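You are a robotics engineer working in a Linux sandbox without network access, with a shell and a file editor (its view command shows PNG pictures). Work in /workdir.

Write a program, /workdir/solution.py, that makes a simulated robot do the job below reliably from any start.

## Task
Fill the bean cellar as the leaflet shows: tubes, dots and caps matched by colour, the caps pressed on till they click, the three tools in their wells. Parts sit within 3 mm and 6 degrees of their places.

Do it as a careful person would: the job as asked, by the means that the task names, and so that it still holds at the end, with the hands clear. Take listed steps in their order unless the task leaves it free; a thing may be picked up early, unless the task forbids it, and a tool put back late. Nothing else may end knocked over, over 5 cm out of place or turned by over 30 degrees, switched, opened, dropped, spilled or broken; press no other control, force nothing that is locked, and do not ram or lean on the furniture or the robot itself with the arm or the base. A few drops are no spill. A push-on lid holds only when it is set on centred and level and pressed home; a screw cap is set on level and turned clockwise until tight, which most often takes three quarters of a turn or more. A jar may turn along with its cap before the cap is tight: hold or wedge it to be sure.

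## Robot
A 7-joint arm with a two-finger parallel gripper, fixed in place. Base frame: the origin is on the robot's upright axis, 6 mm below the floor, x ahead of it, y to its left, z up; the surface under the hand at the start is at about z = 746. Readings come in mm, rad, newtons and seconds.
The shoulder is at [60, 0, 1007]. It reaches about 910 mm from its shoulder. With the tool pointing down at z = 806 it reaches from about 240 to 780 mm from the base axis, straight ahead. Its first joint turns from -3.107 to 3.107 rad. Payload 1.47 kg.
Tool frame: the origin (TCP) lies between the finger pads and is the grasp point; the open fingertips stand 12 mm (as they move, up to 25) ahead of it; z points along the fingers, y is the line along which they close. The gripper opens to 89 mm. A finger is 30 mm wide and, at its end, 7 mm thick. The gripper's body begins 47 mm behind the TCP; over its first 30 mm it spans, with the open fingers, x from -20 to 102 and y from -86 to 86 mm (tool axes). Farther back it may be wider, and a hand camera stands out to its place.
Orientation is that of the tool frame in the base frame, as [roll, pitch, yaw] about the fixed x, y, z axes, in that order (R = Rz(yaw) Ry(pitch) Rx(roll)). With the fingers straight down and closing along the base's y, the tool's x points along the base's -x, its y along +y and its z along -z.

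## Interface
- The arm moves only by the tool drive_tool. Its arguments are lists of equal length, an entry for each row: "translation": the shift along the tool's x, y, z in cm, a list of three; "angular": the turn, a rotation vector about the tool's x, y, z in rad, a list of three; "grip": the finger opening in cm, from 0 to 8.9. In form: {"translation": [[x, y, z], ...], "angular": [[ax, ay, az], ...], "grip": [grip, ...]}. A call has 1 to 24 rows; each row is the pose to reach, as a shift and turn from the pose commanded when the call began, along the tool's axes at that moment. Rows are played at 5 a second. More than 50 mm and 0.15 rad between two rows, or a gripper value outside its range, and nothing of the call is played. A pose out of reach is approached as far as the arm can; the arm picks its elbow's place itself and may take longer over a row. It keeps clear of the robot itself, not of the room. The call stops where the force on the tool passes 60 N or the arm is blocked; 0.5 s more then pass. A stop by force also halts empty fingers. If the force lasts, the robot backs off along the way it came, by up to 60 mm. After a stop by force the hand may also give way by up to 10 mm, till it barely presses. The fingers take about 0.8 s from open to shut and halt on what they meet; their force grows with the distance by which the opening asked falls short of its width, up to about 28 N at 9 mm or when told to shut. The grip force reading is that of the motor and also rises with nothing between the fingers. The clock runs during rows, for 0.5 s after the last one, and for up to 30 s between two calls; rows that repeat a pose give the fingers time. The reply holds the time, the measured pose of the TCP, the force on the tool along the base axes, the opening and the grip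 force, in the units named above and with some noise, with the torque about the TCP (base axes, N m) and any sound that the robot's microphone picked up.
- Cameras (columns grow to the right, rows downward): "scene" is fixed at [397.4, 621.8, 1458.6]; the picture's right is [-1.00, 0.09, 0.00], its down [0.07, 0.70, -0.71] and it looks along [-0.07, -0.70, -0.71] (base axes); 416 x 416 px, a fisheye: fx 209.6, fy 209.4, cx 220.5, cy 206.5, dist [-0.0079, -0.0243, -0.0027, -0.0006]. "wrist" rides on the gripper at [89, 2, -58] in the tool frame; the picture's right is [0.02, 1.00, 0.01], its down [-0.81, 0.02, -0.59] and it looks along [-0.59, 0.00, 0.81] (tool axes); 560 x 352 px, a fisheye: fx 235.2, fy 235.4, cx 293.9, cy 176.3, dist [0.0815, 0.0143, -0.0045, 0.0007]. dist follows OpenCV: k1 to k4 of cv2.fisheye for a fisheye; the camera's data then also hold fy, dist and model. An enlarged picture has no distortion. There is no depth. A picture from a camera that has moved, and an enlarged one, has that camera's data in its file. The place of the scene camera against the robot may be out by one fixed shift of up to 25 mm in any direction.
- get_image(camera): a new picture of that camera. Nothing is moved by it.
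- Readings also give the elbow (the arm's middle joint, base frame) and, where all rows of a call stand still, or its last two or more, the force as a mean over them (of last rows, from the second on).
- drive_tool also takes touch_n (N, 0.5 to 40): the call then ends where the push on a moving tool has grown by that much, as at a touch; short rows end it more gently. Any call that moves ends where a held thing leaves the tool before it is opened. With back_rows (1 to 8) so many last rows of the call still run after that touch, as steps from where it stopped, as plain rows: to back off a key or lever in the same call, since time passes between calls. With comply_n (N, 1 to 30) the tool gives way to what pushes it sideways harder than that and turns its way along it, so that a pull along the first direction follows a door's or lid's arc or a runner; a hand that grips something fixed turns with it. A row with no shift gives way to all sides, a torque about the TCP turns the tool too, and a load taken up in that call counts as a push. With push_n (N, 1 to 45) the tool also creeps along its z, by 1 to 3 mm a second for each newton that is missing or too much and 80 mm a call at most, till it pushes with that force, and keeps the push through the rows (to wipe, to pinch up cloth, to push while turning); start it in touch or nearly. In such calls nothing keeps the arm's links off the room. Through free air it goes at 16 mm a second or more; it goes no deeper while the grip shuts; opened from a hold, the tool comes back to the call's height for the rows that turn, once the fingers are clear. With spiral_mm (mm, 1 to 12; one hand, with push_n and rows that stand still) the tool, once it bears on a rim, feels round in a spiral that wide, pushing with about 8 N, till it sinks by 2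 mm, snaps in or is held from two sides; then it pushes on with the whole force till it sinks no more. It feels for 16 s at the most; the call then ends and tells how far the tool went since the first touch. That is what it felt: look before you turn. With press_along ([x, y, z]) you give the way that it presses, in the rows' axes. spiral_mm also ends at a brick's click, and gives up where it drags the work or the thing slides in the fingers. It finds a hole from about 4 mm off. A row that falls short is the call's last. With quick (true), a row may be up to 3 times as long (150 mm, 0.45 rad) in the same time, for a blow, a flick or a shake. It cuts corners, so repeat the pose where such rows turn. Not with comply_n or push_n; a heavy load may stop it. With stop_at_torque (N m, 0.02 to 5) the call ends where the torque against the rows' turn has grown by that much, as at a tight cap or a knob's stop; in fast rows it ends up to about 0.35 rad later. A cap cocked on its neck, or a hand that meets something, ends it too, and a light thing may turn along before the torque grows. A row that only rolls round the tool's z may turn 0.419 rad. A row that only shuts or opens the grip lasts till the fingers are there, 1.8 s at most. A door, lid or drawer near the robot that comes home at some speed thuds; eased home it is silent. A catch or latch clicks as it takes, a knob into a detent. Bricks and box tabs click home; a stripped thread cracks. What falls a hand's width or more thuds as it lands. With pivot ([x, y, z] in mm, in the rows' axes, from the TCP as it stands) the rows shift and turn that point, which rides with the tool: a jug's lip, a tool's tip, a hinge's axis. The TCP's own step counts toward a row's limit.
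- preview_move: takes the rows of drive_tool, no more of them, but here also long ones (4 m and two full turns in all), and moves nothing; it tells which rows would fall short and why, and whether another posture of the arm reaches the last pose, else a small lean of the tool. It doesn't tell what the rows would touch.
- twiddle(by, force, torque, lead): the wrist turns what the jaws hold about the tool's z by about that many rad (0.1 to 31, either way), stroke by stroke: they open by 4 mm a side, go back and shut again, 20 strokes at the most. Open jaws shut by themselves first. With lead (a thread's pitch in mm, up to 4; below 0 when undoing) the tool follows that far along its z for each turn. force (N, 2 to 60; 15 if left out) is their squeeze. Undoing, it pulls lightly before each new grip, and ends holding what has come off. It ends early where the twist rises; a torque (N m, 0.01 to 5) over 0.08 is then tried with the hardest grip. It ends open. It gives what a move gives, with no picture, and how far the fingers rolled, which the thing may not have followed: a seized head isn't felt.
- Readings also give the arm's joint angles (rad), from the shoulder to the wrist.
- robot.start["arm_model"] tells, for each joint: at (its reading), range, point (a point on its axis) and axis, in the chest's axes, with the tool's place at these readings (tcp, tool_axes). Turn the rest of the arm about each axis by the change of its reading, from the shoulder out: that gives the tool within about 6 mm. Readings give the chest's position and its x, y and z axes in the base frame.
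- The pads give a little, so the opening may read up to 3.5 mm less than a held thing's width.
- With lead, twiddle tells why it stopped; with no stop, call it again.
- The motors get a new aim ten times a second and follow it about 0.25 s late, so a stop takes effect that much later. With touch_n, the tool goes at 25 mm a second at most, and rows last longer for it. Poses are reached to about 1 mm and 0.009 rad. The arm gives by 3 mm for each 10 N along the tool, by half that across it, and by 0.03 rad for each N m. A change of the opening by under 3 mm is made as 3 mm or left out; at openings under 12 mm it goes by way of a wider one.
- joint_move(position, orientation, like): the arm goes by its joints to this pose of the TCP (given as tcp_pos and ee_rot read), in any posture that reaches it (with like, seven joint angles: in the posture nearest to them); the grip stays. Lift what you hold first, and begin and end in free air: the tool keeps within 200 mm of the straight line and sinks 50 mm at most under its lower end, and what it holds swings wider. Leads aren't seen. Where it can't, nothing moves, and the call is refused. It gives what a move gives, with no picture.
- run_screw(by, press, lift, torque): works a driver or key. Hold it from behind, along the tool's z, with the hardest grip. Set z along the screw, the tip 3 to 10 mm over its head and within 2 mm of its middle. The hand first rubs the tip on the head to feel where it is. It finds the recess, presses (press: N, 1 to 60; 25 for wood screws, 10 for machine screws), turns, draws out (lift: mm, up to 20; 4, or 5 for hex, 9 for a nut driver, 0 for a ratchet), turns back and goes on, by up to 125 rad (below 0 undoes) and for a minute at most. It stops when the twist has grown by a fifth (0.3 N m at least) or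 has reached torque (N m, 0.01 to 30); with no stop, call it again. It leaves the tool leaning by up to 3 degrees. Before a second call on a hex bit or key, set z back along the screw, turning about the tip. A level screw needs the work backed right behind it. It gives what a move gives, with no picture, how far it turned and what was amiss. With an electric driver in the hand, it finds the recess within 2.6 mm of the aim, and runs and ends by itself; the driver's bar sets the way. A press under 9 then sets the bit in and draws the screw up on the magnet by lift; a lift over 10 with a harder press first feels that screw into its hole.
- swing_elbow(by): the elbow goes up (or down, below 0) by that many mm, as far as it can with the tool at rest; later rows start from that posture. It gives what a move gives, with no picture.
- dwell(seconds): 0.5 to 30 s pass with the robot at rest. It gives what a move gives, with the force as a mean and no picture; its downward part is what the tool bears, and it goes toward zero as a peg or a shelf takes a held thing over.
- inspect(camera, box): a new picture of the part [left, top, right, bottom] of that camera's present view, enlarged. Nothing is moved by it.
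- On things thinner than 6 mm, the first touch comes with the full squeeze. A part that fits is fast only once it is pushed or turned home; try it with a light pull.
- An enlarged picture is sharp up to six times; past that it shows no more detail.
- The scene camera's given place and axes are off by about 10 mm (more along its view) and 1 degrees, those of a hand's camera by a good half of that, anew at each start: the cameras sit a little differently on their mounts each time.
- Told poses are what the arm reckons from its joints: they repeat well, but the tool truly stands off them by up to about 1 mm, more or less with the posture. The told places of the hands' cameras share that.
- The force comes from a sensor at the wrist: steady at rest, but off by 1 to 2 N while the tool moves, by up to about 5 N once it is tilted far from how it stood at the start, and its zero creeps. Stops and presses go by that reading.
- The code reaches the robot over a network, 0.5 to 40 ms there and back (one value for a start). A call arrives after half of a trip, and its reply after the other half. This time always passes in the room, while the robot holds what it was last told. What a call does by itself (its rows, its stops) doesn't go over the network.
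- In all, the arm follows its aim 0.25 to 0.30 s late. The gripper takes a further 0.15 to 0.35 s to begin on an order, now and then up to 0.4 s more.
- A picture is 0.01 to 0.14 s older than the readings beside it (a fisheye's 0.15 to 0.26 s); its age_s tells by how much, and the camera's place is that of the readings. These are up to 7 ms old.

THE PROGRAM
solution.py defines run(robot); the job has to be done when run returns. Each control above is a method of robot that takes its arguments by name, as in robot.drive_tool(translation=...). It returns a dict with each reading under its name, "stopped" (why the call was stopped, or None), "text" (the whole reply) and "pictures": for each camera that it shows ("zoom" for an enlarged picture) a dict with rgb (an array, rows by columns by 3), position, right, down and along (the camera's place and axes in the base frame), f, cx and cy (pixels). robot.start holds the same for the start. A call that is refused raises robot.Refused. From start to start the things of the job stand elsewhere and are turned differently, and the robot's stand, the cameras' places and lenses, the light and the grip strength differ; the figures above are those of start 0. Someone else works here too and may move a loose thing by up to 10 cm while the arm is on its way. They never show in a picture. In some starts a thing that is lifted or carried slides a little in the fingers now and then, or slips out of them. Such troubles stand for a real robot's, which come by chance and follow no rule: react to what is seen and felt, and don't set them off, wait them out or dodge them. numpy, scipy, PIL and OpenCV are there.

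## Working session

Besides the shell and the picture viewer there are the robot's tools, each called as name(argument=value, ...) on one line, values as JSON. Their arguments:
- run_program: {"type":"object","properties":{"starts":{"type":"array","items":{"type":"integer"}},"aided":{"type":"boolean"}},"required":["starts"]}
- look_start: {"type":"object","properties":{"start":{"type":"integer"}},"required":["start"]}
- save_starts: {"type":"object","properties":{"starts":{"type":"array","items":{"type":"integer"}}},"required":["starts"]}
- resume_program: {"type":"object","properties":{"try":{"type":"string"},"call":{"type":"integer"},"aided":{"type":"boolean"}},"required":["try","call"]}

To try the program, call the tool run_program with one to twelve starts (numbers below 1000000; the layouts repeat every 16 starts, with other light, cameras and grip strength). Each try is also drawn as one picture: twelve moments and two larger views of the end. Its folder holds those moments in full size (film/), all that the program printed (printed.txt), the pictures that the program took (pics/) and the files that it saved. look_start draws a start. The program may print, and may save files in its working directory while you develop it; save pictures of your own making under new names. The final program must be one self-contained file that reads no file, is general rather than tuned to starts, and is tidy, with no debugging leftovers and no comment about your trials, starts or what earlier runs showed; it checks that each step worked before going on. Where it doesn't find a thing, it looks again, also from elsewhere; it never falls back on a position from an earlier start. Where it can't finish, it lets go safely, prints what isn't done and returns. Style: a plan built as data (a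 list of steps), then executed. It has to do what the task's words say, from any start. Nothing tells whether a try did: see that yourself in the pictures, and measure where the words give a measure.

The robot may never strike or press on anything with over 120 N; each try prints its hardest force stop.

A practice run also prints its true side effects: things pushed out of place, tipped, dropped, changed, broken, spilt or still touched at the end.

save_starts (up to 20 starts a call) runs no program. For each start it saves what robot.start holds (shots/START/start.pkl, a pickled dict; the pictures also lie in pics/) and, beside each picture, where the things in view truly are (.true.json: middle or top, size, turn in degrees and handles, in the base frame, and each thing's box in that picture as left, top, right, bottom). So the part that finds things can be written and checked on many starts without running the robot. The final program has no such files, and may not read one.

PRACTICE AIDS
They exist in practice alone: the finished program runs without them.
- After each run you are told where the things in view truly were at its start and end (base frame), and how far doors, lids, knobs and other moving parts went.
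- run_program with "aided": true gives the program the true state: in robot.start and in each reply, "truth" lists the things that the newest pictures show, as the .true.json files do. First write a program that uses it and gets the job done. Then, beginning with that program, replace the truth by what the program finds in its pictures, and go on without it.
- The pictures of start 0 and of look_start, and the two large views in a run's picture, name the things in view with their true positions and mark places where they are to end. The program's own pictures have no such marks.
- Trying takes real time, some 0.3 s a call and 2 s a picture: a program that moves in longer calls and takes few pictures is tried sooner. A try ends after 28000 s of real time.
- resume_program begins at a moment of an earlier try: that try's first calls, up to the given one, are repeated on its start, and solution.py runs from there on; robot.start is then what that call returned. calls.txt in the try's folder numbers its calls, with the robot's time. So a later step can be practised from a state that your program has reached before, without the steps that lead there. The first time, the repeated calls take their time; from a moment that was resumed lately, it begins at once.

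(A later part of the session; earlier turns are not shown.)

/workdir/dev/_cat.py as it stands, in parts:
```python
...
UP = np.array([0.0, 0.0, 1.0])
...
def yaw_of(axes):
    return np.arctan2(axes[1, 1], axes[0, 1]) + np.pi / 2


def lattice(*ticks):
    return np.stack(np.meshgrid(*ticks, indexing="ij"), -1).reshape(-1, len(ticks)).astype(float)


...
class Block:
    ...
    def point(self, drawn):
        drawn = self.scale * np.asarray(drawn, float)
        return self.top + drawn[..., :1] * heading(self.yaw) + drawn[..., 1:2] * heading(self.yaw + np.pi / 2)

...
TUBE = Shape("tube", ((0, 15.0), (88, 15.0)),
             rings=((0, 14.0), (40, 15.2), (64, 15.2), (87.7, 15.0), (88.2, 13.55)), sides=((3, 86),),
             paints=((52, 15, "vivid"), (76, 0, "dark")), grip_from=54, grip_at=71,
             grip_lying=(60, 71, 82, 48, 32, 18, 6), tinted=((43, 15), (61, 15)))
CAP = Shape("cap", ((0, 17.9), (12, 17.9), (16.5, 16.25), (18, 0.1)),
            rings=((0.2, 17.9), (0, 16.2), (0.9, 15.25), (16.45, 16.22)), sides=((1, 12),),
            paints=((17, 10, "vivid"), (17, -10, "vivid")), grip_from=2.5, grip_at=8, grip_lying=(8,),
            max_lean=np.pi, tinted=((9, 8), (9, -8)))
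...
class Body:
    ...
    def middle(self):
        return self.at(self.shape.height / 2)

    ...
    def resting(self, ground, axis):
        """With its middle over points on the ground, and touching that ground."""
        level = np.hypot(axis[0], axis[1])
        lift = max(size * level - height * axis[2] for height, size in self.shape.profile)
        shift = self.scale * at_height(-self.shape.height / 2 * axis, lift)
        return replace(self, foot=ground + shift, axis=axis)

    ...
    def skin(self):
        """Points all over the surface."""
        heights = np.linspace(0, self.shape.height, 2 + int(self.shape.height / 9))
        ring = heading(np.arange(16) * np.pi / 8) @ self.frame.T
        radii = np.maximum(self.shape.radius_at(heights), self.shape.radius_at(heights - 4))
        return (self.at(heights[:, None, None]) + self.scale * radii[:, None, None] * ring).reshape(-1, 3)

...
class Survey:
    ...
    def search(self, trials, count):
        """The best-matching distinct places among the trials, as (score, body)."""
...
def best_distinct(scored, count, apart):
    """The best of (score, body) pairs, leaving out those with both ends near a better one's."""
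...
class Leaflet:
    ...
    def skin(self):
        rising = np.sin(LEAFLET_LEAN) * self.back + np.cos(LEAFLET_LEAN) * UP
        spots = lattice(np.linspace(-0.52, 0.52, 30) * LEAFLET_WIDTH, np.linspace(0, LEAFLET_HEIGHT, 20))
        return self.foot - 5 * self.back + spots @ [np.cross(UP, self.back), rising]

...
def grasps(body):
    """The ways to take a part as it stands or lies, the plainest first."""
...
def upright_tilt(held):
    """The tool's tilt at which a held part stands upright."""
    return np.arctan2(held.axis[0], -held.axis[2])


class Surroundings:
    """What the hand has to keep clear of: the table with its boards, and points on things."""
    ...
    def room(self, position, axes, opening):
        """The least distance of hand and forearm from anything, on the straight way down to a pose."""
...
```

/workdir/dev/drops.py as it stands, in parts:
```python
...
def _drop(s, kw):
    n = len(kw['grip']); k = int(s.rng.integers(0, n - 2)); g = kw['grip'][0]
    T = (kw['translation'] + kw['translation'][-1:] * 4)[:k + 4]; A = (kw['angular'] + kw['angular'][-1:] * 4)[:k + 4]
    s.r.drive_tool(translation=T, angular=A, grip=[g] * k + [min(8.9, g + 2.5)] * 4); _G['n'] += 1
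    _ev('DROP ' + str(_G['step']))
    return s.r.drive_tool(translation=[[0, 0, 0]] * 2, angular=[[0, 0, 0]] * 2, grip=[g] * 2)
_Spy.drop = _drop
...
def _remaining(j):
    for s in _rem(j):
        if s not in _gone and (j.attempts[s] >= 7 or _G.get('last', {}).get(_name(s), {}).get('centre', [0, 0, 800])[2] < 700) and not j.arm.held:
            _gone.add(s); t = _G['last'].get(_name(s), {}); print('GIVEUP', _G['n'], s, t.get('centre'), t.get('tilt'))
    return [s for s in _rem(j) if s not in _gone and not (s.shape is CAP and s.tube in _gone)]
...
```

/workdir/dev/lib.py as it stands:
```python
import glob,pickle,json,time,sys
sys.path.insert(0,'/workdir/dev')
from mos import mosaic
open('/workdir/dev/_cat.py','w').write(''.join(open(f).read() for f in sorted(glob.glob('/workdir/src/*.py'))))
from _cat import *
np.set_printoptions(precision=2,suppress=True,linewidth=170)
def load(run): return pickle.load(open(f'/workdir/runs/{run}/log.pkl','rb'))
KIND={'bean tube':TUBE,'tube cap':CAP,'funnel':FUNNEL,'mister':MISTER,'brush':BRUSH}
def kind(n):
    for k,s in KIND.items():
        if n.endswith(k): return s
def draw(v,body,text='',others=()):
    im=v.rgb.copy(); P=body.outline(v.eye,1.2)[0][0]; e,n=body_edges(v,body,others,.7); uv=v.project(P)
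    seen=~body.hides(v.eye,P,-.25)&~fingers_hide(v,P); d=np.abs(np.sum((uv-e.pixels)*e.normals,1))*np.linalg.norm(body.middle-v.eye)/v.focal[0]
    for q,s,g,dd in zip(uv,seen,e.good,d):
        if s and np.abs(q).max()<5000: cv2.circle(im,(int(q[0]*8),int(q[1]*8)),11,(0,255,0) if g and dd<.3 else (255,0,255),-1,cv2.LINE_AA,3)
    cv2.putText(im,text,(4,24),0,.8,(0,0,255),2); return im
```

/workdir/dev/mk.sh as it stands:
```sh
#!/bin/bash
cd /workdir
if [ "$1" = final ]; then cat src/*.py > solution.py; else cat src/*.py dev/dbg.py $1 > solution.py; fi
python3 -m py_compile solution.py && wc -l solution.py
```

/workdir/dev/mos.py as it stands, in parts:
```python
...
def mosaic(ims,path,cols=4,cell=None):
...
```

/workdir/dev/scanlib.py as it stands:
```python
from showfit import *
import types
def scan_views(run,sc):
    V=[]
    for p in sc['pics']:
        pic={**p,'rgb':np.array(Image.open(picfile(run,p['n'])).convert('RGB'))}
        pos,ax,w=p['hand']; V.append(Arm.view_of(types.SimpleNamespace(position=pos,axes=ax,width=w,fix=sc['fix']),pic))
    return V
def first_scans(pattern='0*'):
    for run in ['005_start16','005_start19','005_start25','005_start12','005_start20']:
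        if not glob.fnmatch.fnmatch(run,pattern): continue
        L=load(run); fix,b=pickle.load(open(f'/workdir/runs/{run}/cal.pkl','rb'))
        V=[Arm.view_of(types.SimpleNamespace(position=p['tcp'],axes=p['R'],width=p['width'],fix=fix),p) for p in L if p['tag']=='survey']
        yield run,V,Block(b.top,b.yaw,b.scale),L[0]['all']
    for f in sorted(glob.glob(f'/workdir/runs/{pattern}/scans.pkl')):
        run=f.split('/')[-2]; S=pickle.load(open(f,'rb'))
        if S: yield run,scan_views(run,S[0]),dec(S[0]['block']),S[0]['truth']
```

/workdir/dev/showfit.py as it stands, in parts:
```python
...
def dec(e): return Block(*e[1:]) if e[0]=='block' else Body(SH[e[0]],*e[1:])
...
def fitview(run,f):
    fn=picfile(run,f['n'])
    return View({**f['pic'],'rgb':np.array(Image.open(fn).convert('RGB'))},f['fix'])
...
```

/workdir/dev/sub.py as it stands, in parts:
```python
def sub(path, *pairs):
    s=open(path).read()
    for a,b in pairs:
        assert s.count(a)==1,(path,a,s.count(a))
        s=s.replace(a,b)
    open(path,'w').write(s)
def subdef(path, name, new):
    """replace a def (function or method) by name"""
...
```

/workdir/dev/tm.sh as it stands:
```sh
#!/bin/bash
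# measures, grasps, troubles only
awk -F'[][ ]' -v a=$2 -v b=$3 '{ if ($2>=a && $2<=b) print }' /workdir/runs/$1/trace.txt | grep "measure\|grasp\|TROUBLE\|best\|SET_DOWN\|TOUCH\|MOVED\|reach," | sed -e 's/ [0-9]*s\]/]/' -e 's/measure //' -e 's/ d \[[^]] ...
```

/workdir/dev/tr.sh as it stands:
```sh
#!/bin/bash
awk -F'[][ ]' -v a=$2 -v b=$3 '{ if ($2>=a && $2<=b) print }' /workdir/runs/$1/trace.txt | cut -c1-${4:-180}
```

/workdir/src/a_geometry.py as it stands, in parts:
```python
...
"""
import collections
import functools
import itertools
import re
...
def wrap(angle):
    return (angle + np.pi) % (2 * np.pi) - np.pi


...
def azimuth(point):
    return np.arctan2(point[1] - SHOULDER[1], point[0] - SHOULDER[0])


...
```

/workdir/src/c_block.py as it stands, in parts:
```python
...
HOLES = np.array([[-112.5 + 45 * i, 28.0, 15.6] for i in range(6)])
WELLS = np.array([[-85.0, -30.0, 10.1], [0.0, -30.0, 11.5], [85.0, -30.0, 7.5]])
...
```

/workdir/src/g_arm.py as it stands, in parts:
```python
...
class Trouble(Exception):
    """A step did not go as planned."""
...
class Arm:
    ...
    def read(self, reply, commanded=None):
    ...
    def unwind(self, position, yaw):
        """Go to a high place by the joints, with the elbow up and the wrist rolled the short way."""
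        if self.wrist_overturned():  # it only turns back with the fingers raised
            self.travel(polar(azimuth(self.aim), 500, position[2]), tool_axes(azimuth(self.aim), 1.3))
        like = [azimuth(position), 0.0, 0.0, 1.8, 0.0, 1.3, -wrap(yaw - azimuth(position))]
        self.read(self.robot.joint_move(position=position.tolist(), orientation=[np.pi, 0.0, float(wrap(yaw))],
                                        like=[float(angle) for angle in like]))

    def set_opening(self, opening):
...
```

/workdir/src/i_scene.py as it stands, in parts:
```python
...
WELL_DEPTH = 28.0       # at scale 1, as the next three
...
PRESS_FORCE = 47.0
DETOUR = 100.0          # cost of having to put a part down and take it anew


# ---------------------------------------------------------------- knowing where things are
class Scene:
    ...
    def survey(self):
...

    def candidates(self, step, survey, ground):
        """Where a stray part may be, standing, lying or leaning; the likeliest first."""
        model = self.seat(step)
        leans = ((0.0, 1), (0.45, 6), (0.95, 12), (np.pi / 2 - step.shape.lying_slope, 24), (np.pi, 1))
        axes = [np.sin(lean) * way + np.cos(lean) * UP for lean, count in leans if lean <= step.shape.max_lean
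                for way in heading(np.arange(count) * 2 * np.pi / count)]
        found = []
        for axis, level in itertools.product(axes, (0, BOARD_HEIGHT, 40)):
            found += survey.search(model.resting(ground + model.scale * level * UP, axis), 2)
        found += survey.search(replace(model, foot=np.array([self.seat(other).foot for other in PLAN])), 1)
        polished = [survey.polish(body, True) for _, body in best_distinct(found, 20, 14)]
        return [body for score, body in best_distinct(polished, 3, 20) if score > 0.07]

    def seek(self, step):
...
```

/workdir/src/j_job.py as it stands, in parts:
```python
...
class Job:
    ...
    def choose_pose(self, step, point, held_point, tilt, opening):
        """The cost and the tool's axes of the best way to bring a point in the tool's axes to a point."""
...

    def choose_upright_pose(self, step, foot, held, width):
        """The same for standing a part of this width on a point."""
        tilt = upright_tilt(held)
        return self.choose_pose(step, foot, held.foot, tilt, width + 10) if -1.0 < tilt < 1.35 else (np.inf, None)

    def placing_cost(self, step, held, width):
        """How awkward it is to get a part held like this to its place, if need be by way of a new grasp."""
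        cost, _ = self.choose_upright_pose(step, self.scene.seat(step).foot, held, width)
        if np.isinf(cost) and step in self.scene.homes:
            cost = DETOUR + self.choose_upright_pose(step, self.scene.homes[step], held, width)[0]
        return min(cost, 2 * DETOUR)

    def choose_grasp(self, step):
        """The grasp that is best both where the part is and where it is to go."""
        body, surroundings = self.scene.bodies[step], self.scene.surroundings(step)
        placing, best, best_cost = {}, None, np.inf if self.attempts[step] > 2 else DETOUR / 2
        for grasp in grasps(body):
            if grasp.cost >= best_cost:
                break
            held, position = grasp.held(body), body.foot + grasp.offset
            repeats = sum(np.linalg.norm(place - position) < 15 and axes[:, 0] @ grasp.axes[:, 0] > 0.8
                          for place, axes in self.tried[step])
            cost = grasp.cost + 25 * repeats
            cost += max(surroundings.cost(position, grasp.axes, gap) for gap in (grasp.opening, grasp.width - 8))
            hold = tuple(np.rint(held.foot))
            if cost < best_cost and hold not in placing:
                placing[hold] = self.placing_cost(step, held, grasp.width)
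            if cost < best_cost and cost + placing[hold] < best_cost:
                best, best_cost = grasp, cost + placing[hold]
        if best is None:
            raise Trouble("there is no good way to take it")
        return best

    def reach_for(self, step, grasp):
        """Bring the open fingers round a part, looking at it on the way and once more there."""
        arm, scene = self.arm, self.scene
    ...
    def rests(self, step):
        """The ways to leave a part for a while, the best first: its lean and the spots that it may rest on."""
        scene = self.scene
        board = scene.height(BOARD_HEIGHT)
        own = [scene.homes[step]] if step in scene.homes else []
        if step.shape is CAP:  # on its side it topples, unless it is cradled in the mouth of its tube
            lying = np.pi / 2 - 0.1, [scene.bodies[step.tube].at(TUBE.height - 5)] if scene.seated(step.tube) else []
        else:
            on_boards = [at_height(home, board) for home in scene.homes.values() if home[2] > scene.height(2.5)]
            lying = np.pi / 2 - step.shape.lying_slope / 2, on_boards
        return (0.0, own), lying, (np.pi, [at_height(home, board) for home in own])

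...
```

```bash
cd /workdir; dev/tr.sh 024_start124 529 536 170; echo; dev/tr.sh 024_start124 579 584 170; echo; dev/tr.sh 024_start124 596 616 170; python3 dev/showfit.py 024_start124:598,600,602,607,612 2>&1 | tail -1
```

```text
[529 1086s]    d 2 [623.  318.4 773. ] F [-2  2  1] w 34.0 J [ 1.2 -0.7  1.2  1.6 -2.3] T[621 322 751]/180
[530 1088s]    d 3 [622.9 318.1 793.2] F [-1  2  1] w 34.0 J [ 1.1 -0.7  1.2  1.6 -2.3] T[621 321 771]/180
[530 1088s] SET_DOWN
[531 1089s]    d 4 [622.6 318.5 900.4] F [-2  2  0] w 34.0 J [ 1.  -0.7  1.1  1.7 -2.2] T[620 321 878]/180
[532 1093s]    d 18 [499.4 471.3 900.5] F [ 0  0 -1] w 34.0 J [ 1.4 -1.4  0.3  1.4 -1.6] T[516 455 899]/84
[533 1095s]    d 9 t3 [500.2 471.  859.3] F [ 0  0 -1] w 34.0 J [ 1.4 -1.3  0.3  1.4 -1.5] T[517 455 858]/84
[534 1097s]    d 24 t2 [500.  470.9 856. ] F [0 0 0] w 34.0 J [ 1.4 -1.3  0.3  1.4 -1.5] stopped in row 6: TOUCH T[517 455 854]/84
[535 1097s] MOVED orange tube cap [517.0, 455.0, 854.0] [669.0, 375.0, 751.0] 179 tcp was [500.  470.9 856. ]
[535 1098s]    d 2 [500.  470.8 856.1] F [0 0 0] w 43.9 J [ 1.4 -1.3  0.3  1.4 -1.5] T[669 375 751]/179
[536 1098s] MOVED red tube cap [506.0, 501.0, 834.0] [503.0, 498.0, 834.0] 0 tcp was [500.  470.8 856.1]
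[536 1100s]    d 7 [500.3 471.1 926.8] F [ 0  0 -1] w 43.9 J [ 1.3 -1.3  0.2  1.4 -1.6] T[669 375 751]/180
[536 1100s] TROUBLE hover held like this, there is no room for the hand at its place
[536 1100s] PERFORM orange cap
[536 1100s] SEEK orange cap
[536 1100s] CONFIRM orange cap
[536 1100s] viewpoints 8

[579 1202s]    d 4 [668.7 368.  902.3] F [-2  2 -1] w 33.7 J [ 0.8 -0.6  1.3  1.2 -1.9] T[669 375 880]/180
[580 1207s]    d 20 [498.5 471.  903. ] F [ 0  0 -1] w 33.7 J [ 1.2 -1.1  0.1  1.3 -1.5] T[513 457 899]/89
[581 1209s]    d 9 t3 [499.6 471.9 861.3] F [ 0  0 -1] w 33.7 J [ 1.2 -1.1  0.1  1.3 -1.4] T[514 458 857]/89
[582 1211s]    d 24 t2 [499.3 471.8 857.9] F [ 1  0 -1] w 33.7 J [ 1.2 -1.1  0.1  1.3 -1.4] stopped in row 7: TOUCH T[513 458 854]/89
[583 1212s]    d 2 [499.3 471.8 857.8] F [ 1  0 -1] w 43.9 J [ 1.2 -1.1  0.1  1.3 -1.4] T[513 457 854]/90
[584 1214s]    d 7 [498.8 471.8 926.6] F [ 0  0 -1] w 43.9 J [ 1.1 -1.1  0.1  1.4 -1.5] T[513 457 854]/90
[584 1214s] TROUBLE hover held like this, there is no room for the hand at its place
[584 1214s] PERFORM orange cap
[584 1214s] SEEK orange cap
[584 1214s] CONFIRM orange cap
[584 1214s] viewpoints 8

[596 1248s]    d 19 [510.8 459.  972. ] F [-1  0  0] w 47.9 J [0.7 0.2 0.3 1.4 1.4] T[513 457 854]/90
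[597 1250s]    d 5 [510.9 458.6 908. ] F [-1  0  0] w 47.9 J [0.7 0.2 0.3 1.2 1.4] T[513 457 854]/90
[598 1250s] measure reach_for cap 0.96 d [-0.5  0.8  0.3] ax [ 0.2 -0.2] mid [512.2 457.6 853.7] /90 T[513 457 854]/90
[599 1251s]    d 3 t5 [510.9 458.5 909.4] F [-1  0  0] w 47.9 J [0.7 0.2 0.3 1.3 1.4] T[513 457 854]/90
[600 1254s]    d 10 t5 [511.  458.7 872.6] F [-1  0  0] w 47.9 J [0.7 0.2 0.3 1.2 1.3] T[513 457 854]/90
[601 1254s] measure reach_for cap 0.92 d [-0.2 -0.1  0.5] ax [ 0.2 -0. ] mid [512.5 457.1 853.8] /90 T[513 457 854]/90
[602 1256s]    d 2 [511.1 458.7 872.8] F [-1  0  0] w 33.7 J [0.7 0.2 0.3 1.2 1.3] T[513 457 854]/90
[603 1257s]    d 3 [511.1 458.7 892.8] F [-1  0  0] w 33.7 J [0.7 0.2 0.3 1.2 1.4] T[513 457 874]/90
[604 1258s]    d 1 [510.8 458.6 900.2] F [-1  0  0] w 33.7 J [0.7 0.2 0.3 1.2 1.4] T[513 457 881]/90
[605 1262s]    d 20 [495.6 452.3 900.7] F [-1  2 -2] w 33.7 J [ 0.4 -0.3 -2.   0.6  2.5] T[514 457 903]/0
[606 1262s] measure gauge_held cap 0.90 d [-0.3 -0.1 -0.3] ax [-0.1  0.1] mid [513.8 456.7 902.5] /0 T[514 457 903]/0
[606 1262s] held [ 1.5  0.1 19.7] 66.8 mid [513.7 456.7 902.7] T[514 457 903]/0
[607 1262s] block True [503.8 388.2 779.8] -76.02
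[608 1262s] measure verify tube 0.93 d [-0.1 -0.3  0. ] ax [-0.1  0.1] mid [514.  456.1 794.9] /0 T[514 457 795]/0
[609 1266s]    d 6 [495.8 451.5 900.5] F [-1  2 -2] w 33.7 J [ 0.4 -0.3 -2.   0.6  2.5] T[514 456 903]/0
[610 1266s]    d 2 [495.9 451.2 870.7] F [-1  2 -2] w 33.7 J [ 0.5 -0.3 -2.   0.6  2.6] T[515 456 873]/0
[611 1268s]    d 6 t5 [495.7 451.7 851. ] F [-1  2  0] w 33.7 J [ 0.5 -0.3 -2.   0.7  2.6] T[514 457 853]/0
[611 1268s] ENTER orange cap
[612 1268s] measure gauge_held cap 0.93 d [ 0.7  0.2 -0.1] ax [-0.3  0.1] mid [514.5 456.4 853. ] /0 T[514 457 853]/0
[612 1268s] held [ 1.7 -0.  20.3] 66.6 mid [514.4 456.4 853.1] T[514 457 853]/0
[612 1268s] measure line_up tube 0.94 d [-0.3 -0.1  2. ] ax [-0.1 -0. ] mid [513.8 456.3 796.9] /0 T[514 457 853]/0
[613 1270s]    d 1 [496.3 452.3 850.6] F [-3  1  7] w 33.7 J [ 0.5 -0.3 -2.1  0.7  2.6] T[515 457 853]/1
[614 1272s]    d 13 t5 [495.9 452.  850.4] F [-1  2 -1] w 33.7 J [ 0.5 -0.3 -2.   0.7  2.6] stopped in row 7: TOUCH T[514 457 853]/1
[614 1272s] depth -7.68 off [ 0.3 -0.2]
[615 1273s]    d 3 [495.3 451.4 852.5] F [-1  2 -2] w 33.7 J [ 0.5 -0.3 -2.   0.7  2.6] T[514 456 855]/0
[616 1274s]    d 1 [495.8 452.2 850.1] F [-2  1  5] w 33.7 J [ 0.5 -0.3 -2.   0.7  2.6] T[514 457 853]/0
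IndexError: list index out of range
```

```bash
cd /workdir; dev/tm.sh 024_start118 366 432 150 | grep -v "confirm"; echo; dev/tm.sh 024_start121 290 335 150 | grep -v confirm; echo; dev/tr.sh 024_start121 1027 1029 170; dev/tr.sh 024_start120 619 622 170; sed -n 129p runs/024_start123/calls.txt | cut -c1-300;  dev/tm.sh 024_start124 671 777 150 | grep -v "confirm"
```

```text
[381] grasp [180. -34. 94.] az 20 open 44 room 20.9
[384] reach_for tube 0.73 mid [702.3 275.9 752.2] /90 T[702 276 752]/90
[386] reach_for tube 0.77 mid [702.3 275.9 752.3] /90 T[702 276 752]/90
[388] reach_for tube 0.77 mid [702. 276. 752.6] /90 T[702 276 752]/90
[390] SET_DOWN
[395] d 24 t2 [831.6 56.4 783.4] F [0 0 1] w 29.5 J [-1.1 -2.5 -1.4 0.7 1.1] row 11: TOUCH T[820 59 768]/90
[397] TROUBLE hover held like this, there is no room for the hand at its place
[416] grasp [180. -34. -15.] az 6 open 44 room 6.2
[419] reach_for tube 0.70 mid [820.4 61. 768.1] /90 T[820 61 767]/90
[421] reach_for tube 0.70 mid [820. 60.8 766.9] /90 T[820 61 767]/90
[423] reach_for tube 0.75 mid [820.1 60.9 767.1] /90 T[820 61 767]/90
[425] SET_DOWN
[430] d 24 t2 [831. 55.8 784.5] F [0 0 1] w 29.2 J [ 1. -0.4 0.2 0.3 0.3] row 12: TOUCH T[820 59 767]/90
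[432] TROUBLE hover held like this, there is no room for the hand at its place

[292] verify tube 0.83 mid [340.5 379.3 792.4] /0 T[340 380 792]/0
[307] grasp [180. 0. 46.] az 25 open 45 room 43.1
[310] reach_for tube 0.73 mid [585.3 259. 750.5] /90 T[584 259 750]/90
[312] reach_for tube 0.81 mid [585.1 259.1 750.2] /90 T[584 259 750]/90
[313] d 10 t5 [595.9 271.3 774.2] F [0 0 2] w 44.3 J [ 0.7 0.2 -0.2 0.8 -0.2] row 8: TOUCH T[584 259 750]/90
[313] TROUBLE reach_for something was in the way
[328] grasp [180. 14. 46.] az 25 open 45 room 15.2
[331] reach_for tube 0.79 mid [585.5 259.4 750.2] /90 T[584 259 750]/90
[333] reach_for tube 0.81 mid [584.7 258.8 749.9] /90 T[584 259 750]/90
[334] d 10 t5 [603.5 278.8 777.2] F [0 0 1] w 44.3 J [ 0.9 -0.2 0.1 1.3 -0.4] row 8: TOUCH T[584 259 750]/90
[334] TROUBLE reach_for something was in the way

[1027 2043s]    d 4 [617.1  27.1 930.1] F [0 0 0] w 18.9 J [-0.8 -1.8 -0.8  1.3  0.5] T[616  27 900]/0
[1029 2048s]    d 17 [449.9 197.7 929.4] F [1 0 0] w 8.4 J [-0.6 -1.4 -0.7  1.2  0.4] heard: thud T[252 -43   3]/88
[1029 2048s] TROUBLE go it slipped out of the fingers
[1029 2048s] LOOK_OVER
[1029 2048s] REFIND_BLOCK
[619 1153s]    d 3 [384.6 139.5 820.5] F [ 0 -2 -1] w 20.4 J [-0.1 -0.1 -0.   0.6  0. ] T[384 140 798]/0
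[621 1156s]    d 4 [384.5 138.9 923.5] F [ 0 -2 -1] w 8.4 J [-0.3 -0.1 -0.   1.   0. ] T[769 369 506]/65
[621 1156s] TROUBLE go it slipped out of the fingers
[621 1156s] PERFORM brush
[621 1156s] grasp [180.   0.  -8.] az -8 open 33 room 109.3
[622 1156s] MOVED bean mister [769.0, 369.0, 506.0] [938.0, -44.0, 15.0] 91 tcp was [384.5 138.9 923.5]
[622 1157s]    d 2 [384.6 138.5 973.2] F [ 0 -2 -1] w 8.4 J [-0.4 -0.1 -0.   1.1  0. ] heard: thud, thud T[383 -44 787]/0
129 248.9 s drive_tool
[671] TROUBLE enter it did not go in
[671] SET_DOWN
[675] d 24 t2 [514.1 458.4 872.8] F [-1 0 0] w 33.7 J [0.6 0.2 0.3 0.9 1.9] row 7: TOUCH T[515 455 854]/82
[676] MOVED orange tube cap [515.0, 455.0, 854.0] [522.0, 436.0, 848.0] 157
[690] best [('0.40', [691, 447, 765], 67), ('0.40', [653, 490, 763], 72), ('0.37', [682, 439, 796], 71)] next 0.34
[757] best [('0.37', [215, 561, 757], 25), ('0.35', [218, 562, 752], 168), ('0.34', [698, 449, 772], 68)] next 0.34
[771] grasp [-180. 0. 83.] az 74 open 48 room 10.5
[774] reach_for cap 0.60 mid [215.6 558. 746.8] /0 T[522 436 848]/157
[776] reach_for cap 0.60 mid [216.1 558.8 748.8] /0 T[522 436 848]/157
[777] d 7 t5 [216.7 558. 780.3] F [ 0 -1 0] w 47.2 J [ 0.7 -0.5 0.4 0.8 -0.4] row 4: TOUCH T[522 436 848]/157
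[777] TROUBLE reach_for something was in the way
[777] grasp [180. 0. 1.] az 1 open 48 room 62.4
```

```bash
cd /workdir; cat src/bw_hand.py; cat > dev/t20.py <<'E'
import sys; sys.path.insert(0,'/workdir/dev')
from showfit import *
run='024_start124'
fits=pickle.load(open(f'/workdir/runs/{run}/fits.pkl','rb'))
f=[f for f in fits if f['n']==612 and f['fit'][0]=='tube'][-1]
pos,axes,w=f['pic']['hand']
others=[dec(o) for o in f['others']]
blk=[o for o in others if isinstance(o,Block)][0]
for o in others:
    if isinstance(o,Body) and np.linalg.norm(o.middle-pos)<120:
        S=Surroundings(blk.table_z,o.skin())
        print(o.shape.name,o.middle,[round(S.room(pos-d*UP,axes,ww),1) for d in (0,8,20) for ww in (w,w+10)])
top = blk.point(lattice(np.linspace(-140, 140, 36), np.linspace(-57.5, 57.5, 12)))
S=Surroundings(blk.table_z,top); print('block',[round(S.room(pos-d*UP,axes,ww),1) for d in (0,8,20) for ww in (w,w+10)],blk.scale,np.degrees(yaw_of(axes)))
v=fitview(run,f); mosaic([v.rgb],'/tmp/m.png',1,700)
E
python3 dev/t20.py
```

```text
# ---------------------------------------------------------------- the hand's bulk


def fingertip_reach(opening):
    """How far the fingertips stand ahead of the TCP; they swing on 55 mm links."""
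    return np.sqrt(55.0 ** 2 - (opening / 2 - 9.0) ** 2) - 30.0


def hand_boxes(opening):
    """Boxes (low corner, high corner; tool axes) that hold the fingers, the body and the camera."""
    tip, pad = fingertip_reach(opening), opening / 2
    finger = [((-15, pad, tip - 20), (15, pad + 8, tip)),
              ((-16, pad, tip - 42), (16, pad + 15, tip - 20)),
              ((-20, pad, tip - 60), (20, pad + 28, tip - 42)),
              ((-20, pad, -110), (20, pad + 45, tip - 60))]
    mirrored = [((x0, -y1, z0), (x1, -y0, z1)) for (x0, y0, z0), (x1, y1, z1) in finger]
    body = [((-22, -60, -77), (22, 60, -47)), ((-65, -65, -260), (45, 65, -77)),
            ((68, -32, -115), (114, 32, -44))]
    return np.array(finger + mirrored + body, float)


def box_corners(boxes):
    return np.array([list(itertools.product(*box.T)) for box in boxes])


def box_distance(points, boxes):
    """Each point's distance from the nearest box, below 0 inside it."""
    outside = np.maximum(boxes[:, 0] - points[..., None, :], points[..., None, :] - boxes[:, 1])
    return (np.linalg.norm(np.maximum(outside, 0), axis=-1) + np.minimum(outside.max(-1), 0)).min(-1)


def fingers_hide(view, points):
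    """Whether a finger stands between the points and the camera."""
    position, axes, opening = view.picture["hand"]
    eye = (view.eye - position) @ axes
    ways = (points - view.eye) @ axes + 1e-9
    cuts = (hand_boxes(opening + 1.5)[:8] - eye) / ways[:, None, None]
    enter, leave = cuts.min(2).max(2), cuts.max(2).min(2)
    return np.any((enter < leave) & (enter > 0) & (enter < 1), 1)


tube [503.93 498.26 794.88] [np.float64(4.4), np.float64(-0.4), np.float64(4.3), np.float64(-0.7), np.float64(3.5), np.float64(-0.7)]
tube [525.42 414.75 794.88] [np.float64(4.2), np.float64(-0.8), np.float64(4.2), np.float64(-0.8), np.float64(3.0), np.float64(-0.8)]
tube [535.11 374.52 794.87] [np.float64(42.3), np.float64(37.9), np.float64(41.1), np.float64(36.8), np.float64(38.2), np.float64(35.2)]
cap [504.15 497.06 833.58] [np.float64(0.7), np.float64(-3.7), np.float64(0.4), np.float64(-3.7), np.float64(0.0), np.float64(-3.7)]
cap [524.91 414.47 833.59] [np.float64(1.7), np.float64(-2.7), np.float64(1.7), np.float64(-3.3), np.float64(1.3), np.float64(-3.4)]
cap [514.43 456.44 853.08] [np.float64(0.1), np.float64(5.1), np.float64(0.1), np.float64(5.1), np.float64(0.1), np.float64(5.1)]
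block [np.float64(58.3), np.float64(58.3), np.float64(50.3), np.float64(50.3), np.float64(38.3), np.float64(38.3)] 0.9438239721484247 14.054786894548457
```

View /tmp/m.png

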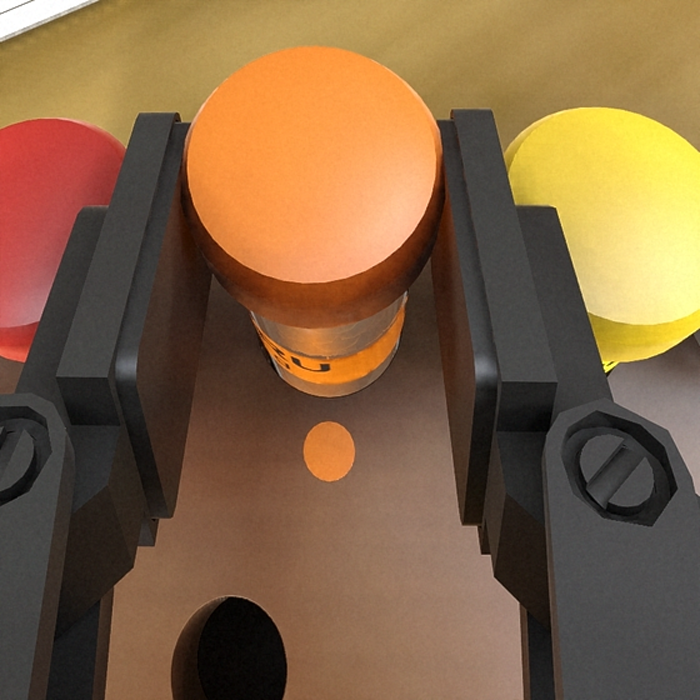

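```bash
cd /workdir; head -30 src/a_geometry.py; cat src/c_block.py | head -50; python3 - <<'E'
import sys; sys.path.insert(0,'dev')
from sub import *
sub('src/a_geometry.py',('import collections\n','import collections\nimport contextlib\n'))
sub('src/g_arm.py',('''        like = [azimuth(position), 0.0, 0.0, 1.8, 0.0, 1.3, -wrap(yaw - azimuth(position))]
        self.read(self.robot.joint_move(position=position.tolist(), orientation=[np.pi, 0.0, float(wrap(yaw))],
                                        like=[float(angle) for angle in like]))
''','''        bearing = float(azimuth(position))
        for roll in (float(wrap(yaw - bearing)), 0.0):
            with contextlib.suppress(self.robot.Refused):
                return self.read(self.robot.joint_move(position=position.tolist(),
                                                       orientation=[np.pi, 0.0, float(wrap(bearing + roll))],
                                                       like=[bearing, 0.0, 0.0, 1.8, 0.0, 1.3, -roll]))
'''))
subdef('src/j_job.py','choose_upright_pose','''
    def choose_upright_pose(self, step, foot, held, width):
        """The same for standing a part of this width on a point; a hand that lies flat needs room to spare."""
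        tilt = upright_tilt(held)
        cost, axes = self.choose_pose(step, foot, held.foot, tilt, width + 10) if -1.0 < tilt < 1.35 else (np.inf, None)
        return np.inf if abs(tilt) > 0.9 and cost > CRAMPED else cost, axes
''')
subdef('src/j_job.py','choose_grasp','''
    def choose_grasp(self, step):
        """The grasp that is best both where the part is and where it is to go; a cramped one is not hurried into."""
        body, surroundings = self.scene.bodies[step], self.scene.surroundings(step)
        placing, best, best_cost = {}, None, np.inf
        for grasp in grasps(body):
            if grasp.cost >= best_cost:
                break
            held, position = grasp.held(body), body.foot + grasp.offset
            cost = max(surroundings.cost(position, grasp.axes, gap) for gap in (grasp.opening, grasp.width - 8))
            if cost > CRAMPED and self.attempts[step] <= 2:
                continue
            cost += grasp.cost + 25 * sum(np.linalg.norm(place - position) < 15 and axes[:, 0] @ grasp.axes[:, 0] > 0.8
                                          for place, axes in self.tried[step])
            hold = tuple(np.rint(held.foot))
            if cost < best_cost and hold not in placing:
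                placing[hold] = self.placing_cost(step, held, grasp.width)
            if cost < best_cost and cost + placing[hold] < best_cost:
                best, best_cost = grasp, cost + placing[hold]
        if best is None:
            raise Trouble("there is no good way to take it")
        return best
''')
sub('src/j_job.py',('''            lying = np.pi / 2 - step.shape.lying_slope / 2, on_boards
''','''            lying = np.pi / 2 - step.shape.lying_slope / 2, [*on_boards, *scene.block.point(WELLS)]
'''))
sub('src/i_scene.py',('''DETOUR = 100.0          # cost of having to put a part down and take it anew
''','''DETOUR = 100.0          # cost of having to put a part down and take it anew
CRAMPED = 40.0          # cost of a pose at which the hand may graze something
'''),
('''            found += survey.search(model.resting(ground + model.scale * level * UP, axis), 2)
''','''            found += survey.search(model.resting(ground + model.scale * level * UP, axis), 2)
        on_tubes = self.block.point(np.linspace(HOLES[0], HOLES[-1], 45)) + (TUBE.height - WELL_DEPTH) * UP
        for axis in axes:
            found += survey.search(model.resting(on_tubes, axis), 1)
'''),
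('''        return [body for score, body in best_distinct(polished, 3, 20) if score > 0.07]
''','''        likely = [(score, body) for score, body in polished if score > 0.07 and not self.is_well(body)]
        return [body for _, body in best_distinct(likely, 3, 20)]
'''),
('''    def candidates(self, step, survey, ground):
''','''    def is_well(self, body):
        """Whether a seeming cap is the empty well that a tube has stood in."""
        return body.shape is CAP and any(np.hypot(*(body.middle - home)[:2]) < 8 and body.middle[2] - home[2] < 16
                                         for step, home in self.homes.items() if step.shape is TUBE)

    def candidates(self, step, survey, ground):
'''))
sub('dev/drops.py',('''    return s.r.drive_tool(translation=[[0, 0, 0]] * 2, angular=[[0, 0, 0]] * 2, grip=[g] * 2)''','''    return {**s.r.drive_tool(translation=[[0, 0, 0]] * 2, angular=[[0, 0, 0]] * 2, grip=[g] * 2), 'stopped': 'left'}'''))
E
awk 'length>120{print FILENAME": "FNR}' src/*.py; dev/tm.sh 024_start120 690 790 150 | grep -v confirm | head -40;  dev/tm.sh 024_start124 1070 1131 150 | head -40
```

```text
"""Fill the bean cellar: six tubes, six caps and three tools, in the leaflet's order.

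The hand camera is calibrated on the holes of the block, the parts are found in a
survey of the table, and each part is measured again just before it is taken, while
it is held and after it is set down.  Lengths are in mm, angles in rad, forces in N.
"""
import collections
import functools
import itertools
import re
from dataclasses import dataclass, field, replace

import cv2
import numpy as np
from scipy import ndimage
from scipy.optimize import least_squares, linear_sum_assignment
from scipy.spatial.distance import cdist
from scipy.spatial.transform import Rotation

# ---------------------------------------------------------------- geometry

SHOULDER = np.array([60.0, 0.0, 1007.0])
UP = np.array([0.0, 0.0, 1.0])
ROUGH_TABLE_Z = 746.0


def wrap(angle):
    return (angle + np.pi) % (2 * np.pi) - np.pi


# ---------------------------------------------------------------- the block

# Drawing of the block's top at scale 1, as (x, y, radius); the scale is measured.
BLOCK_SIZE = np.array([280.0, 115.0, 40.0])
HOLES = np.array([[-112.5 + 45 * i, 28.0, 15.6] for i in range(6)])
WELLS = np.array([[-85.0, -30.0, 10.1], [0.0, -30.0, 11.5], [85.0, -30.0, 7.5]])
DOTS = np.array([[x, 3.0, 5.0] for x in HOLES[:, 0]])
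MARKS = np.vstack([HOLES, WELLS, DOTS])
OPENINGS = tuple(range(9))
DOT_MARKS = tuple(range(9, 15))


@dataclass(frozen=True)
class Block:
    top: np.ndarray
    yaw: float
    scale: float

    def point(self, drawn):
        drawn = self.scale * np.asarray(drawn, float)
        return self.top + drawn[..., :1] * heading(self.yaw) + drawn[..., 1:2] * heading(self.yaw + np.pi / 2)

    def rim(self):
        return self.point(BLOCK_SIZE[:2] / 2 * list(itertools.product((-1, -0.5, 0, 0.5, 1), (-1, 1))))

    def circles(self, marks, count=40):
        """Points on the edges of the given marks, with the edges' tangents."""
        ring = heading(self.yaw + np.arange(count) * 2 * np.pi / count)
        drawn = MARKS[list(marks)]
        points = self.point(drawn)[:, None] + self.scale * drawn[:, 2, None, None] * ring
        return points.reshape(-1, 3), np.tile(np.cross(UP, ring), (len(drawn), 1))

    def changed(self, by):
        return Block(self.top + by[:3], self.yaw + by[3] / 100, self.scale + by[4] / 100)

    def hides(self, eye, points, margin):
        """Whether the block, grown by a margin, stands between the points and the eye."""
        middle = self.top - self.scale * BLOCK_SIZE[2] / 2 * UP
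        local = (sight_lines(eye, points) - middle) @ turn(self.yaw * UP)
        return np.any(np.all(np.abs(local) < self.scale * BLOCK_SIZE / 2 + margin, 2), 1)

    @property
    def table_z(self):
        return self.top[2] - self.scale * BLOCK_SIZE[2]


def darkness(shade, size):
    """How much darker a disc of this radius (cells) is than its surroundings, on every side."""
    contrast = []
    for way in heading(np.arange(12) * np.pi / 6)[:, :2]:
[692] d 13 t2.5 [ 436.6 -229.9 859.1] F [ 1 -1 -1] w 17.5 J [-1.1 2. 0.3 1.8 -1. ] row 6: TOUCH T[ 417 -232 820]/3
[695] d 13 t2.5 [ 436.5 -228.9 859.1] F [ 1 -1 -1] w 17.5 J [-1.1 2. 0.3 1.8 -1. ] row 6: TOUCH T[ 417 -231 820]/3
[697] gauge_held brush 0.71 mid [ 414.8 -231.4 821.5] /1 T[ 417 -231 822]/3
[699] d 13 t2.5 [ 436.8 -229.8 858.7] F [ 1 -1 -2] w 17.5 J [-1.1 2. 0.3 1.8 -1. ] row 6: TOUCH T[ 418 -232 820]/3
[702] d 13 t2.5 [ 437.6 -228.3 859.5] F [ 1 -1 -1] w 17.5 J [-1.1 2. 0.3 1.8 -1. ] row 6: TOUCH T[ 419 -230 820]/3
[705] d 13 t2.5 [ 438.4 -229.6 859.3] F [ 1 -1 -2] w 17.5 J [-1.1 2. 0.3 1.8 -1. ] row 5: TOUCH T[ 419 -232 820]/3
[707] gauge_held brush 0.70 mid [ 420.2 -232. 821.7] /6 T[ 419 -232 822]/3
[709] d 13 t2.5 [ 438.4 -229.8 859.1] F [ 1 -1 -1] w 17.5 J [-1.1 2. 0.3 1.8 -1. ] row 5: TOUCH T[ 419 -232 820]/3
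[713] d 18 t4 [ 441.2 -225.9 853.5] F [ 1 -1 -2] w 17.3 J [-1.1 2. 0.3 1.8 -0.9] row 3: TOUCH T[ 421 -229 820]/2
[713] TROUBLE place it stuck on the way in
[713] SET_DOWN
[717] d 24 t2 [403.3 -48.9 830.7] F [ 1 -1 -2] w 17.3 J [-1.1 1.9 0.6 2. -0.6] row 6: TOUCH T[383 -45 797]/2
[718] MOVED grinder brush [383.0, -45.0, 797.0] [364.0, -19.0, 766.0] 88
[741] best [('0.41', [474, -60, 783], 13), ('0.39', [365, -20, 765], 93), ('0.36', [361, -16, 754], 79)] next 0.34
[767] grasp [180. 0. 128.] az -9 open 28 room 81.4
[771] reach_for brush 0.77 mid [364.8 -18.8 764.5] /87 T[364 -19 766]/88
[773] reach_for brush 0.80 mid [364.1 -18.4 765.8] /86 T[364 -19 766]/88
[775] reach_for brush 0.66 mid [363.8 -18.1 765.9] /87 T[364 -19 766]/88
[777] SET_DOWN
[783] d 24 t2 [489.3 -8.8 786.9] F [ 0 -1 -1] w 13.9 J [ 0.2 -0.5 0.3 0.6 0.3] row 10: TOUCH T[481 -4 767]/90
[785] TROUBLE hover held like this, there is no room for the hand at its place
[1070] gauge_held brush 0.52 mid [494.1 303.3 809.3] /4 T[483 300 822]/21
[1072] d 13 t2.5 [479.8 294.5 859.1] F [-1 0 -1] w 17.5 J [ 0.2 0. -2.7 0.1 2.7] row 11: TOUCH T[483 299 818]/23
[1075] d 13 t2.5 [480.5 296.5 858.7] F [-1 1 -2] w 17.5 J [ 0.2 0. -2.6 0.1 2.7] row 11: TOUCH T[484 301 818]/23
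[1078] d 13 t2.5 [481. 294.3 858.3] F [-1 0 -1] w 17.5 J [ 0.2 0. -2.6 0.1 2.7] row 11: TOUCH T[484 299 818]/24
[1080] gauge_held brush 0.42 mid [497.1 303.6 807.7] /2 T[484 299 821]/24
[1082] d 13 t2.5 [479.9 295.2 857.5] F [-1 0 -2] w 17.5 J [ 0.2 0. -2.6 0.1 2.7] row 12: TOUCH T[482 299 818]/26
[1087] MOVED grinder brush [464.0, 291.0, 805.0] [443.0, 301.0, 770.0] 54
[1089] verify brush 0.21 mid [493.1 305.3 796.7] /0 T[443 300 770]/54
[1093] verify brush 0.27 mid [500.6 305.6 788.6] /0 T[443 300 770]/54
[1097] verify brush 0.30 mid [495.7 307.3 782.5] /0 T[443 300 770]/54
[1101] verify brush 0.28 mid [499.3 300.4 789. ] /0 T[443 300 770]/54
[1101] TROUBLE place it does not sit in its place
[1108] best [('0.40', [445, 300, 768], 53), ('0.30', [353, 446, 764], 127), ('0.26', [312, 215, 770], 24)] next 0.26
[1120] confirm brush 0.70 mid [443.1 300.3 770.7] /53 T[443 300 770]/54
[1120] confirm brush 0.75 mid [443.1 299.9 768.9] /53 T[443 300 770]/54
[1120] confirm brush 0.81 mid [442.6 300.2 770.2] /53 T[443 300 770]/54
[1123] grasp [180. 0. -0.] az 41 open 33 room 3.2
[1126] reach_for brush 0.74 mid [443.3 300.3 770.8] /53 T[443 300 770]/54
[1128] reach_for brush 0.81 mid [442.6 300.1 770. ] /54 T[443 300 770]/54
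[1130] reach_for brush 0.32 mid [440.5 303.6 766.6] /53 T[443 300 770]/54
[1130] TROUBLE reach_for it is no longer where it was
```

```bash
cd /workdir; sed -i 's/j.attempts\[s\] >= 7/j.attempts[s] >= 9/' dev/drops.py; dev/mk.sh dev/drops.py; cat dev/t17.py | head -30; timeout 550 python3 dev/t17.py 2>&1 | tail -12
```

```text
1973 solution.py
# change-gated search on recorded table scans
from scanlib import *
ims=[]
for run in sys.argv[1:]:
    S=pickle.load(open(f'/workdir/runs/{run}/scans.pkl','rb')); V0=scan_views(run,S[0]); done=set()
    for sc in S[1:]:
        if len(sc['pics'])!=10 or np.linalg.norm(sc['pics'][0]['hand'][0]-S[0]['pics'][0]['hand'][0])>10: continue
        step=[s for s in PLAN if str(s)==sc['step']][0]
        t=[t for n,t in sc['truth'].items() if kind(n) is step.shape and n.startswith(step.colour or '')][0]
        if (step,tuple(t['centre'])) in done or t['centre'][2]<700: continue
        done.add((step,tuple(t['centre'])))
        V=scan_views(run,sc); s=Scene(None); s.block=dec(sc['block']); s.hues=sc['hue']; s.holes=dict(zip(COLOURS,HOLES))
        ground = lattice(np.arange(-900, 1000, 5), np.arange(-900, 900, 5), [s.height(0)])
        ground = ground[(np.abs(radius(ground.T) - 560) < 320) & (np.abs(wrap(azimuth(ground.T) - azimuth(s.block.top))) < 1.3)]
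        t0=time.time(); sv=Survey(V,[dec(k) for k in sc['known']],V0)
        if hasattr(sv,'stirred'): ground=sv.stirred(ground)
        C=s.candidates(step,sv,ground)
        print(run,sc['n'],step,t['centre'],t['tilt'],'posediff %.1f'%max(np.linalg.norm(a.eye-b.eye) for a,b in zip(V,V0)),len(ground),[('%.2f'%sv.polish(b,True)[0],int(np.linalg.norm(b.middle-t['centre'])),int(np.degrees(b.lean))) for b in C],'%.0fs'%(time.time()-t0),flush=True)
        k=np.argmin([np.linalg.norm(v.eye-t['centre']) for v in V]); uv=V[k].project(np.array(t['centre'])).astype(int)
        for im in (V[k].rgb,np.dstack([sv.layers[k][1]['new']*255]*3).astype(np.uint8)):
            im=im.copy(); cv2.circle(im,tuple(map(int,uv)),40,(0,255,255),1); ims.append(im)
mosaic(ims,'/tmp/m.png',4,400)
Traceback (most recent call last):
  File "/workdir/dev/t17.py", line 22, in <module>
    mosaic(ims,'/tmp/m.png',4,400)
    ~~~~~~^^^^^^^^^^^^^^^^^^^^^^^^
  File "/workdir/dev/mos.py", line 4, in mosaic
    h=max(i.shape[0] for i in ims); w=max(i.shape[1] for i in ims)
ValueError: max() iterable argument is empty
```

```bash
cd /workdir; timeout 550 python3 dev/t17.py 024_start124 2>&1 | tail -12
```

```text
024_start124 241 purple tube [216.0, 560.0, 788.0] 0 posediff 2.1 3608 [] 31s
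024_start124 408 yellow cap [635.0, 81.0, 766.0] 0 posediff 2.3 4858 [('0.18', 528, 111), ('0.17', 594, 116), ('0.12', 534, 38)] 34s
024_start124 757 orange cap [522.0, 436.0, 848.0] 157 posediff 1.6 4365 [('0.39', 4, 20), ('0.37', 343, 25), ('0.35', 342, 167)] 32s
024_start124 1016 brush [233.0, 467.0, 765.0] 88 posediff 1.7 6111 [('0.31', 18, 95), ('0.30', 13, 77), ('0.28', 20, 114)] 32s
```

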